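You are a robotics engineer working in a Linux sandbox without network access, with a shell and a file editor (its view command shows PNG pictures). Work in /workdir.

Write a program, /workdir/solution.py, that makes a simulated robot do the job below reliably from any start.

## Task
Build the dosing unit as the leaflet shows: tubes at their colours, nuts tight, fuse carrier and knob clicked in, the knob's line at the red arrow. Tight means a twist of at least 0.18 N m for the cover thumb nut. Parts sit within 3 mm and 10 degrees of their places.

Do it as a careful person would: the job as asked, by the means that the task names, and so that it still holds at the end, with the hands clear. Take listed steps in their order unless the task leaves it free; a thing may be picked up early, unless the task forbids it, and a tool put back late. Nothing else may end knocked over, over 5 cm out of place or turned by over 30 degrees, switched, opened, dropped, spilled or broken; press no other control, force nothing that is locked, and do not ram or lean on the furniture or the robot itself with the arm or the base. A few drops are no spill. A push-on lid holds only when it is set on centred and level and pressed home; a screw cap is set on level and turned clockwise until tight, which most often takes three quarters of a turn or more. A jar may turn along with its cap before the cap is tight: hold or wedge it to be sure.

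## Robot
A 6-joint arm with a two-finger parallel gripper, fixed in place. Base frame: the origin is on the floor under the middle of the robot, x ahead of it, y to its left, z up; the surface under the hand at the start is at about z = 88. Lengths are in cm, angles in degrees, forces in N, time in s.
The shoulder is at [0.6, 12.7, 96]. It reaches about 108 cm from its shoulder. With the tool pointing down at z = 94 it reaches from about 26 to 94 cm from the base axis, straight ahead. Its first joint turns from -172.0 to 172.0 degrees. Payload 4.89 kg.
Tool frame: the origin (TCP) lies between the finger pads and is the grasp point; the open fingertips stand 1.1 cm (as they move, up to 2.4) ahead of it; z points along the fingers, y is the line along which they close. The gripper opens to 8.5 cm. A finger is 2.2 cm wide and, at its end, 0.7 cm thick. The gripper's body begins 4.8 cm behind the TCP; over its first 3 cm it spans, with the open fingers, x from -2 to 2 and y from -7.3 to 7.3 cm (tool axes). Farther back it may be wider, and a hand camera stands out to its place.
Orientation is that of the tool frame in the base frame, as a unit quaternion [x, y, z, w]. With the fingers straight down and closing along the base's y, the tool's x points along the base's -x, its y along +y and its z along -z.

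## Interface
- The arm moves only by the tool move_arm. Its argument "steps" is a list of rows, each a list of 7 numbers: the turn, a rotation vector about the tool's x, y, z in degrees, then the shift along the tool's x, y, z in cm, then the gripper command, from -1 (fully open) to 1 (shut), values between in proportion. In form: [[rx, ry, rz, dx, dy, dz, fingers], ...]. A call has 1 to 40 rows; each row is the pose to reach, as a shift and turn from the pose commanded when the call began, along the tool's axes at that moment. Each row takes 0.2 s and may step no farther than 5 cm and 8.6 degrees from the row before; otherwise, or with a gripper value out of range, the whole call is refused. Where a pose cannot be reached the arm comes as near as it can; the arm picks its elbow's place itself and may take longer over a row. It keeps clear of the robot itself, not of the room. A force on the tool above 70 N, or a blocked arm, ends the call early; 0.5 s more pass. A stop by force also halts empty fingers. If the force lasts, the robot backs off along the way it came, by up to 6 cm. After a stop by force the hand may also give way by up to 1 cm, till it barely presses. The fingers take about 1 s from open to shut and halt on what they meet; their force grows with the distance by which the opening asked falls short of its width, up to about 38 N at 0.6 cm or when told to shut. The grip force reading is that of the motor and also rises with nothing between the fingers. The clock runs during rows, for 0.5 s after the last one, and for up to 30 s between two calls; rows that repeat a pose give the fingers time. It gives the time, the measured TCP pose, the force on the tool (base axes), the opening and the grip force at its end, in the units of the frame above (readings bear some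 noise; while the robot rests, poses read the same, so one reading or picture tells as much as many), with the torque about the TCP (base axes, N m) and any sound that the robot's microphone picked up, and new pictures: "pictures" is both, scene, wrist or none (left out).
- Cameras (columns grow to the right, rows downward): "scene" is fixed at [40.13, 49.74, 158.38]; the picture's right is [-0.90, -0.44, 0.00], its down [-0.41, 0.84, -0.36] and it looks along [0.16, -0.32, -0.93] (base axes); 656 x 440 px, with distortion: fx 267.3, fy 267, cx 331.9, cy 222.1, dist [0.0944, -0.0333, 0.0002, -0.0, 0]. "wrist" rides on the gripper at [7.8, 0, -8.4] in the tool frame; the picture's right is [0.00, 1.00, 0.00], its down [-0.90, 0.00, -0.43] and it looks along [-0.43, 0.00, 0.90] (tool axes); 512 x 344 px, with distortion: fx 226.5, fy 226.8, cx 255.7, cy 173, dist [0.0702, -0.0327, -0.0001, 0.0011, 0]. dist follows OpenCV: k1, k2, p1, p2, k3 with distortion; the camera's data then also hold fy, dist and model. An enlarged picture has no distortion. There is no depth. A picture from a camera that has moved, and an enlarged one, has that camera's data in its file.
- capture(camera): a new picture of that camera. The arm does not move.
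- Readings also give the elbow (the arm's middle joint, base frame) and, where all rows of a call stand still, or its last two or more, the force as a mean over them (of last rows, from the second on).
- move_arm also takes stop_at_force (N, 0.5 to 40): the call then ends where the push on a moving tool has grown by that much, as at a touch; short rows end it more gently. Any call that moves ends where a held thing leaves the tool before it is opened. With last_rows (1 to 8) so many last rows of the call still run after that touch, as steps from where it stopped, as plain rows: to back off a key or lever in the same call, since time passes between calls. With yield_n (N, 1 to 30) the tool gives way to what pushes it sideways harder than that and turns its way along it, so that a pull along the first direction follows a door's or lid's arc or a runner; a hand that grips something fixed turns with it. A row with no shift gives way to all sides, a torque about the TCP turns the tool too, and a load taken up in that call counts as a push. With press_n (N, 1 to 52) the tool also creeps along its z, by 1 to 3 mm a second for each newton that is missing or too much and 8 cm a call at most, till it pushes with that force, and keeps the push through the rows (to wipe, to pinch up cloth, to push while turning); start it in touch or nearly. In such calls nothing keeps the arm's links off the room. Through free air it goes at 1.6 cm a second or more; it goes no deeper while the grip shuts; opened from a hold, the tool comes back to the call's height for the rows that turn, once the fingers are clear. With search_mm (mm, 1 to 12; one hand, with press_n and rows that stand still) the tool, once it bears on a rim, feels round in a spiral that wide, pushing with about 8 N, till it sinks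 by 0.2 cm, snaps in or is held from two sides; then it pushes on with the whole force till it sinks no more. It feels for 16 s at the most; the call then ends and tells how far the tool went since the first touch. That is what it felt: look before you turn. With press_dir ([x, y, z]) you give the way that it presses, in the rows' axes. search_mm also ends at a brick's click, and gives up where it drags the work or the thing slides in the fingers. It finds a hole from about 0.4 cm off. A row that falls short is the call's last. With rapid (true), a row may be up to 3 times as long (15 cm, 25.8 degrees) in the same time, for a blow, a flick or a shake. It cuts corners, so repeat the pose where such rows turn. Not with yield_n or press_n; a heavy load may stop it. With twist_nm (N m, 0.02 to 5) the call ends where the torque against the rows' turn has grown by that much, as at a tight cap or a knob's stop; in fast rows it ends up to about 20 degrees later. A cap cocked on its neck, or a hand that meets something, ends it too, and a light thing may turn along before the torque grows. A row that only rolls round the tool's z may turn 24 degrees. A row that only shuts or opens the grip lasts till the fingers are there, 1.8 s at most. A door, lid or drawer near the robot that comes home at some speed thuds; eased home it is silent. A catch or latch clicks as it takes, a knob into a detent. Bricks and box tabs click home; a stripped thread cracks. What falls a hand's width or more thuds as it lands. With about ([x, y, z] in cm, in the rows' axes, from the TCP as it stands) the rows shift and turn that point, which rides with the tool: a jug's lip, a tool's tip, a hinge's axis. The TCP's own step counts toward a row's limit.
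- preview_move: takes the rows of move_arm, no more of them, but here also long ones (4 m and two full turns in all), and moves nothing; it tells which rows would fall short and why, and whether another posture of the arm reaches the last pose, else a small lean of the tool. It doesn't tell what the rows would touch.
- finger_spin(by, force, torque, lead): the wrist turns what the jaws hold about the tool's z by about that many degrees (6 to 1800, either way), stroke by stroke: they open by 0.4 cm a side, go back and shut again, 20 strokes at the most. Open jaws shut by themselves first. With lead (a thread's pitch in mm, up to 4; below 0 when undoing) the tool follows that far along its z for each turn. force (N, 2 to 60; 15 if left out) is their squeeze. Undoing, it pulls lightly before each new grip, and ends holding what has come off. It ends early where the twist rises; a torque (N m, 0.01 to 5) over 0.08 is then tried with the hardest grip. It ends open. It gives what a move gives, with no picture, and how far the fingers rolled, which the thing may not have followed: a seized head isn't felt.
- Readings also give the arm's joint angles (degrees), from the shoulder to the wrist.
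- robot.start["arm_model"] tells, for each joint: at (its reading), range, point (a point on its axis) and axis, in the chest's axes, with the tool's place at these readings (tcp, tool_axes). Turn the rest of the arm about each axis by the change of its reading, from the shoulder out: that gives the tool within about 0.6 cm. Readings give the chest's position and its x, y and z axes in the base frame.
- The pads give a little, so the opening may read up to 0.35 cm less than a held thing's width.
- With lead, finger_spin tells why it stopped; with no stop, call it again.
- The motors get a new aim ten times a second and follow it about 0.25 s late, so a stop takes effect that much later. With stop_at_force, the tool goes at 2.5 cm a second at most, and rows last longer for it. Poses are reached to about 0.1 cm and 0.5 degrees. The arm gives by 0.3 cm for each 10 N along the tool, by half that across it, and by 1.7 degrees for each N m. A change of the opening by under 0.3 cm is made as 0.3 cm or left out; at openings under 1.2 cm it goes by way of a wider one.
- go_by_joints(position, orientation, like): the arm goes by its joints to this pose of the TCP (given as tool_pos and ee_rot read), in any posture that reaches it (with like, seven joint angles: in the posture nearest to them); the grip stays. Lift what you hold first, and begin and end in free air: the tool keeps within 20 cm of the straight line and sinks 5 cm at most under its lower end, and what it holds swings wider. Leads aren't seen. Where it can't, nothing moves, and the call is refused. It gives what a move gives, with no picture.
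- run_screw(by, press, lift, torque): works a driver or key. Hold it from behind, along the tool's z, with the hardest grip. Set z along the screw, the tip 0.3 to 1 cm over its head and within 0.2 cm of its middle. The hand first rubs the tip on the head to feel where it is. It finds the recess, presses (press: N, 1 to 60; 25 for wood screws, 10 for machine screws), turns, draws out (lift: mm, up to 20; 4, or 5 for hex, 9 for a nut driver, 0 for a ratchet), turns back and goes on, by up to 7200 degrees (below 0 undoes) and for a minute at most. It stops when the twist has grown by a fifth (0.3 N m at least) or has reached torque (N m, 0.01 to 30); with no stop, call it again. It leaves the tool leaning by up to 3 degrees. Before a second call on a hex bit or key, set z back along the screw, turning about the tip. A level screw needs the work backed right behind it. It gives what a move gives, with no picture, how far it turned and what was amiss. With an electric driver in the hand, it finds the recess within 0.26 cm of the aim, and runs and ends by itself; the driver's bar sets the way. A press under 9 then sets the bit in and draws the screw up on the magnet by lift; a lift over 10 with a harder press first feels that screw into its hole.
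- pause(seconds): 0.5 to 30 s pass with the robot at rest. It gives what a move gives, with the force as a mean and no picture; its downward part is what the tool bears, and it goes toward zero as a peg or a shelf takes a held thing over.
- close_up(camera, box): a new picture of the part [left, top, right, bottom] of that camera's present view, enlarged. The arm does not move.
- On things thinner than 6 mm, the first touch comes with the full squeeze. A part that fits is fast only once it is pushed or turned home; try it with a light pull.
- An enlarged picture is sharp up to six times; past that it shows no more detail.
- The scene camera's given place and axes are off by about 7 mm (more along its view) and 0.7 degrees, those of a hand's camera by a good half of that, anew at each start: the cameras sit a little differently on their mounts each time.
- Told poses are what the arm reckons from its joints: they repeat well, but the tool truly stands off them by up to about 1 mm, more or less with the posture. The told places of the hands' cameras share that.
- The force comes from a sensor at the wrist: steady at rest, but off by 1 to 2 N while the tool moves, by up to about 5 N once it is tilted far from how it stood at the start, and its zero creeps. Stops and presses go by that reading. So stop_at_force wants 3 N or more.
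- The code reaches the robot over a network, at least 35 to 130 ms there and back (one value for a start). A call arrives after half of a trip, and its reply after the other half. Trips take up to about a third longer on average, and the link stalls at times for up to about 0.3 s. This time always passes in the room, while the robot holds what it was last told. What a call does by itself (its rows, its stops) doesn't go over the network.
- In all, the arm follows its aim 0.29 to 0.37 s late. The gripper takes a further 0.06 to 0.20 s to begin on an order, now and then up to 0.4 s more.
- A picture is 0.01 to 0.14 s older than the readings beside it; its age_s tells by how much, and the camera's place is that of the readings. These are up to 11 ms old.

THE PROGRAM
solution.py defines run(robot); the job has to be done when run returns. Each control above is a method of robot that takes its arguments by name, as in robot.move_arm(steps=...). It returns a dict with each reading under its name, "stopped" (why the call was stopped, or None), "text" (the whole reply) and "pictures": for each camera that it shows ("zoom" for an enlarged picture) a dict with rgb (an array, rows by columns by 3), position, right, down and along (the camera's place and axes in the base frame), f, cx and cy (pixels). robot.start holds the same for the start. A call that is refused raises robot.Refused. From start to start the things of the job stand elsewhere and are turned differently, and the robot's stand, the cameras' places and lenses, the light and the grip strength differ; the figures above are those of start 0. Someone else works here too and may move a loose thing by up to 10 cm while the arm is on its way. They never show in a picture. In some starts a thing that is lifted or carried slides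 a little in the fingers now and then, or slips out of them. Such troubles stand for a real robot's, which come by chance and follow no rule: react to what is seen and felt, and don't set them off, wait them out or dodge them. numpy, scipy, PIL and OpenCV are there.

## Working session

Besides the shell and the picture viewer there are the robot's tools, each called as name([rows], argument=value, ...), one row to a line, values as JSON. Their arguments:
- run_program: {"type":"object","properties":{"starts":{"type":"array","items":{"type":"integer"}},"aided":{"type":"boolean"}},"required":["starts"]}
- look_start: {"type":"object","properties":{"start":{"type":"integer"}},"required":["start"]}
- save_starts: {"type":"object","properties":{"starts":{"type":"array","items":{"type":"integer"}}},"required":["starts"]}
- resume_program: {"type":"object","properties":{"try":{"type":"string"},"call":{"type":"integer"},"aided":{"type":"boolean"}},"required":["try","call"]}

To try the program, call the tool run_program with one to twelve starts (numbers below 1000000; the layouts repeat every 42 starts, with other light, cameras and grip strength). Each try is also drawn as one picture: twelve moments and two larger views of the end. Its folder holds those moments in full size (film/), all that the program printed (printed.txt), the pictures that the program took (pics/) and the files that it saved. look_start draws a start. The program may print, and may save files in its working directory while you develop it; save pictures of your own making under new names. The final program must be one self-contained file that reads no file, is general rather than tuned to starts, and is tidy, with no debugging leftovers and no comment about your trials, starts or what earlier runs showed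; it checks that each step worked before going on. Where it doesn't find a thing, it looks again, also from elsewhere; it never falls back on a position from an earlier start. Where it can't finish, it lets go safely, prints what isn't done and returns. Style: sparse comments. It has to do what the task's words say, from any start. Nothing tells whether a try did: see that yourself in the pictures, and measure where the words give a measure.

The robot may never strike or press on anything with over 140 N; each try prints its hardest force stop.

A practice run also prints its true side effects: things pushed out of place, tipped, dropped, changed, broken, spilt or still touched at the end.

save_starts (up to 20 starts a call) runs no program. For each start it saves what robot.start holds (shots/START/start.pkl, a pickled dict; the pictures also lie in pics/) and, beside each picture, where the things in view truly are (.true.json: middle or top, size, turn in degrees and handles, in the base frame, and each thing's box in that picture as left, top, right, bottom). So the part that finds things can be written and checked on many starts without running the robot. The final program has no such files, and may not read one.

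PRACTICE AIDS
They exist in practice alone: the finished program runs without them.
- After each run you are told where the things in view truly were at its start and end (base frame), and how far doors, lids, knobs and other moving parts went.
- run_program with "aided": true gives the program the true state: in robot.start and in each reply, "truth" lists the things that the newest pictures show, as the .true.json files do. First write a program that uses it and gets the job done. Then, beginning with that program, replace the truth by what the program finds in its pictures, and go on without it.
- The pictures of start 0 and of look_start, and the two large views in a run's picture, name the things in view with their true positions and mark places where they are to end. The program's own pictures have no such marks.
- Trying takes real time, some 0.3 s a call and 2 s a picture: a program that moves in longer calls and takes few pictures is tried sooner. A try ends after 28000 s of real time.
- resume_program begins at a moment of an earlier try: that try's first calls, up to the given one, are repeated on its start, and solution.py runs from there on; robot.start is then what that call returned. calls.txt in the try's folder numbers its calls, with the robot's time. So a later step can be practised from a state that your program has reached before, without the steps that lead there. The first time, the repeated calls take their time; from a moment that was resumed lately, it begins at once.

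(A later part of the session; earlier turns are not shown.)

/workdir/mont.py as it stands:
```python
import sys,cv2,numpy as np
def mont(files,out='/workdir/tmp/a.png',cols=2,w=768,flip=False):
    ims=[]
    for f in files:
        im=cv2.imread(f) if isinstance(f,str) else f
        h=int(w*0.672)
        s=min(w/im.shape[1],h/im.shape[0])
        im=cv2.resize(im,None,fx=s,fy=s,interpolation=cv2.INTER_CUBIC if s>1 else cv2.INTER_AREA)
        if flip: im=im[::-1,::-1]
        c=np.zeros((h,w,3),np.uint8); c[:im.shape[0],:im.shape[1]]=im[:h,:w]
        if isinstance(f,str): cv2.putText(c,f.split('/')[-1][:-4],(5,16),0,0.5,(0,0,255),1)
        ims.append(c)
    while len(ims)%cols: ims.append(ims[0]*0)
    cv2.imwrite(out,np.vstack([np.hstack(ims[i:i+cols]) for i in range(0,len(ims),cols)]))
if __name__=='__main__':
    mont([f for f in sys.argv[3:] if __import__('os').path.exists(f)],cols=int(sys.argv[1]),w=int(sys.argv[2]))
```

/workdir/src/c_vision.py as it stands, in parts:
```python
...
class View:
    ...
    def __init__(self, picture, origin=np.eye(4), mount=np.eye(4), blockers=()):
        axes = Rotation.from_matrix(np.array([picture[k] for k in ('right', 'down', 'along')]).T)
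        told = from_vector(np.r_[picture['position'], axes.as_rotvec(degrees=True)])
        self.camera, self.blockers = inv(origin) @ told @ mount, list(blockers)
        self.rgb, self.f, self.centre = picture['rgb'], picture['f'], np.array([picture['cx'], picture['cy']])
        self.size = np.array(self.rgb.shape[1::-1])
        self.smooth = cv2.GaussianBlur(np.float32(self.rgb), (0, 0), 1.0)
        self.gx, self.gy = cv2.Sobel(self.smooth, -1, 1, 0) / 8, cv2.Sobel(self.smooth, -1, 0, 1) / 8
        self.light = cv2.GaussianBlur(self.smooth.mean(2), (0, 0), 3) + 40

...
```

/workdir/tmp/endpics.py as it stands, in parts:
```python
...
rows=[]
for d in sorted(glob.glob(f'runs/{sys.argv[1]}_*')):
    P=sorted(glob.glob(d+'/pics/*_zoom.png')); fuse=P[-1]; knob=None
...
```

View /workdir/tmp/b.png

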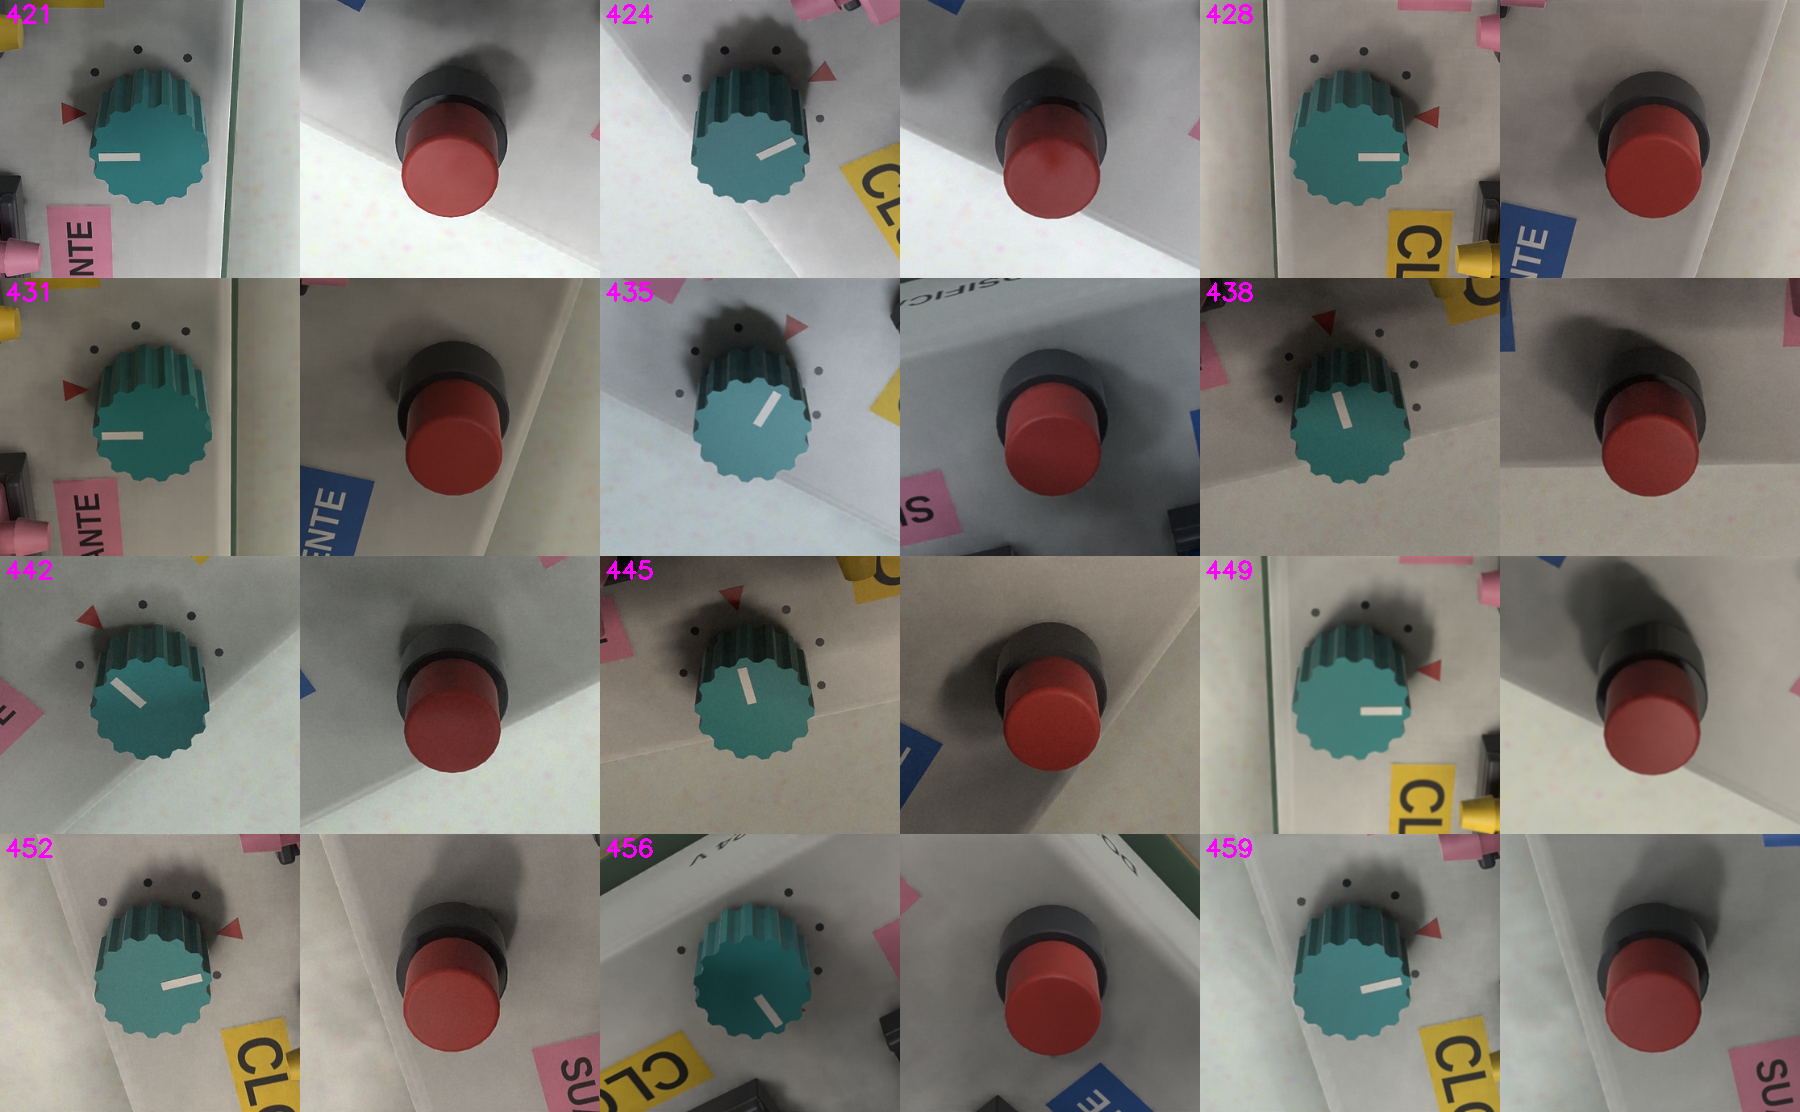

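View /workdir/runs/032_start428/film.png

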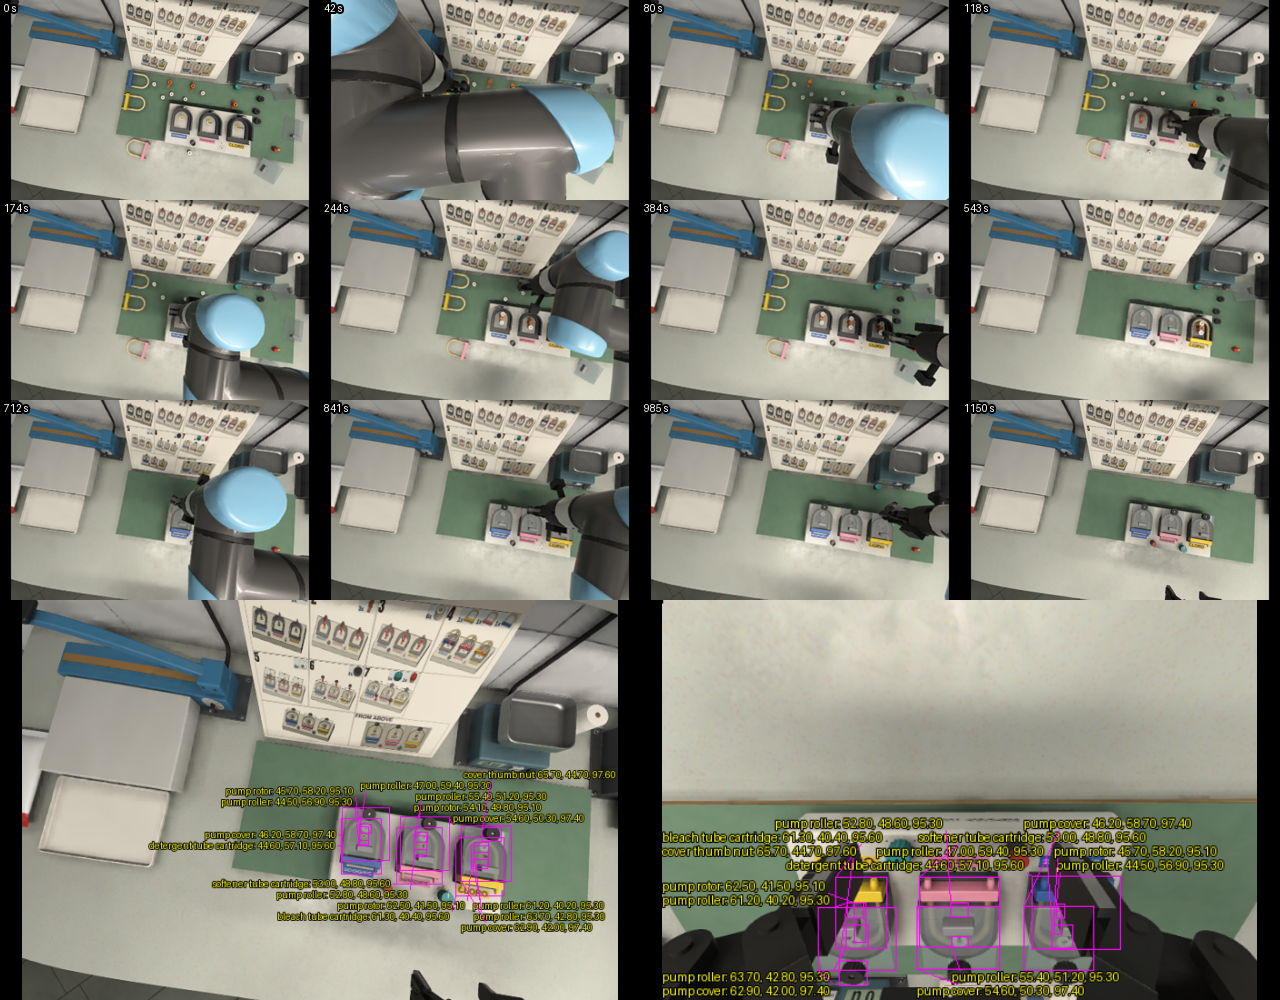

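```bash
cd /workdir && cat > tmp/t31.py <<'E'
import cv2,glob,json,numpy as np,sys
tiles=[]
for d in sorted(glob.glob(f'runs/{sys.argv[1]}_*')):
    im=cv2.imread(sorted(glob.glob(d+'/film/*.png'))[-1]); h=cv2.cvtColor(im,cv2.COLOR_BGR2HSV)
    j=json.load(open(d+'/pics/000_scene.json')); z=json.load(open(sorted(glob.glob(d+'/pics/*_zoom.json'))[4]))
    P=np.array(z['position']);A=np.array(z['along']); pts=[]
    for f in sorted(glob.glob(d+'/pics/*_zoom.json'))[3:11]:
        z=json.load(open(f));P=np.array(z['position']);A=np.array(z['along'])+np.array(z['right'])*(256-z['cx'])/z['f']+np.array(z['down'])*(172-z['cy'])/z['f']; pts.append(P+A*(95-P[2])/A[2])
    X=np.mean(pts,0)-j['position']; k=im.shape[1]/656
    u=k*(j['f']*(X@j['right'])/(X@j['along'])+j['cx']); v=k*(j['f']*(X@j['down'])/(X@j['along'])+j['cy']); r=k*j['f']*23/(X@j['along'])
    t=cv2.resize(cv2.getRectSubPix(im,(int(2*r),int(1.5*r)),(float(u),float(v))),(440,330),interpolation=cv2.INTER_CUBIC); cv2.putText(t,d[-3:],(5,22),0,.8,(255,0,255),2); tiles.append(t)
while len(tiles)%4: tiles.append(tiles[0]*0)
cv2.imwrite('tmp/b.png',np.vstack([np.hstack(tiles[i:i+4]) for i in range(0,len(tiles),4)]))
E
python3 tmp/t31.py 032; cat > tmp/t32.py <<'E'
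import cv2,glob,numpy as np,sys
out=[]
for s in sys.argv[1:]:
    got=[]
    for p in sorted(glob.glob(f'runs/{s}/pics/*_zoom.png'))[40:]:
        h=cv2.cvtColor(cv2.imread(p),cv2.COLOR_BGR2HSV).astype(int)
        orange=((abs(h[...,0]-11)<5)&(h[...,1]>130)).mean(); hose=((abs(h[...,0]-22)<5)&(h[...,1]>50)&(h[...,1]<125)&(h[...,2]>60)).mean()
        if orange>.006 and hose>.012: got.append(p)
    print(s,[g[-12:-9] for g in got])
E
python3 tmp/t32.py 032_start445 032_start456 032_start459
```

```text
032_start445 ['082', '123', '151', '170', '188', '206', '259', '264', '270', '276', '287', '292', '299', '310', '316', '360']
032_start456 ['280', '291', '298', '323', '330']
032_start459 ['262', '273', '280', '291', '297']
```

View /workdir/tmp/b.png

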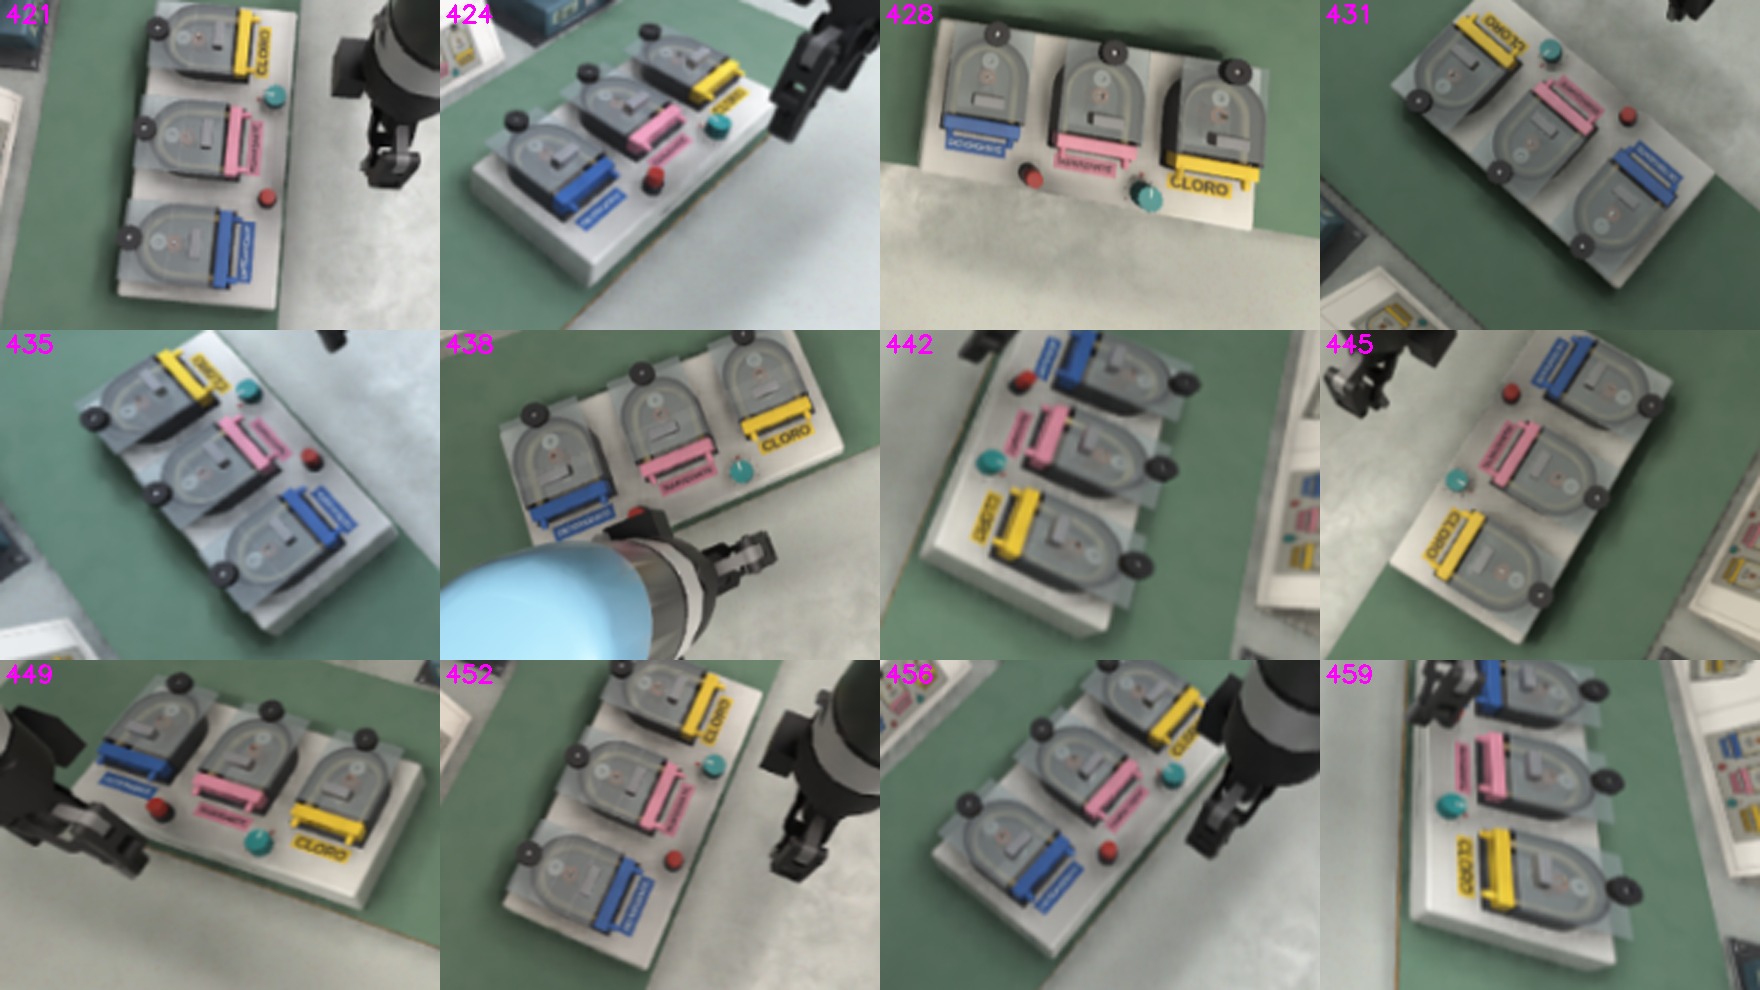

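```bash
cd /workdir && python3 mont.py 3 450 runs/032_start445/pics/{276,299,316}_zoom.png runs/032_start456/pics/{280,298,330}_zoom.png runs/032_start459/pics/{262,280,297}_zoom.png && cp tmp/a.png tmp/b.png; python3 mont.py 10 190 $(ls runs/032_start428/pics/*_zoom.png | sed -n '45,135p')
```

```text
(no output)
```

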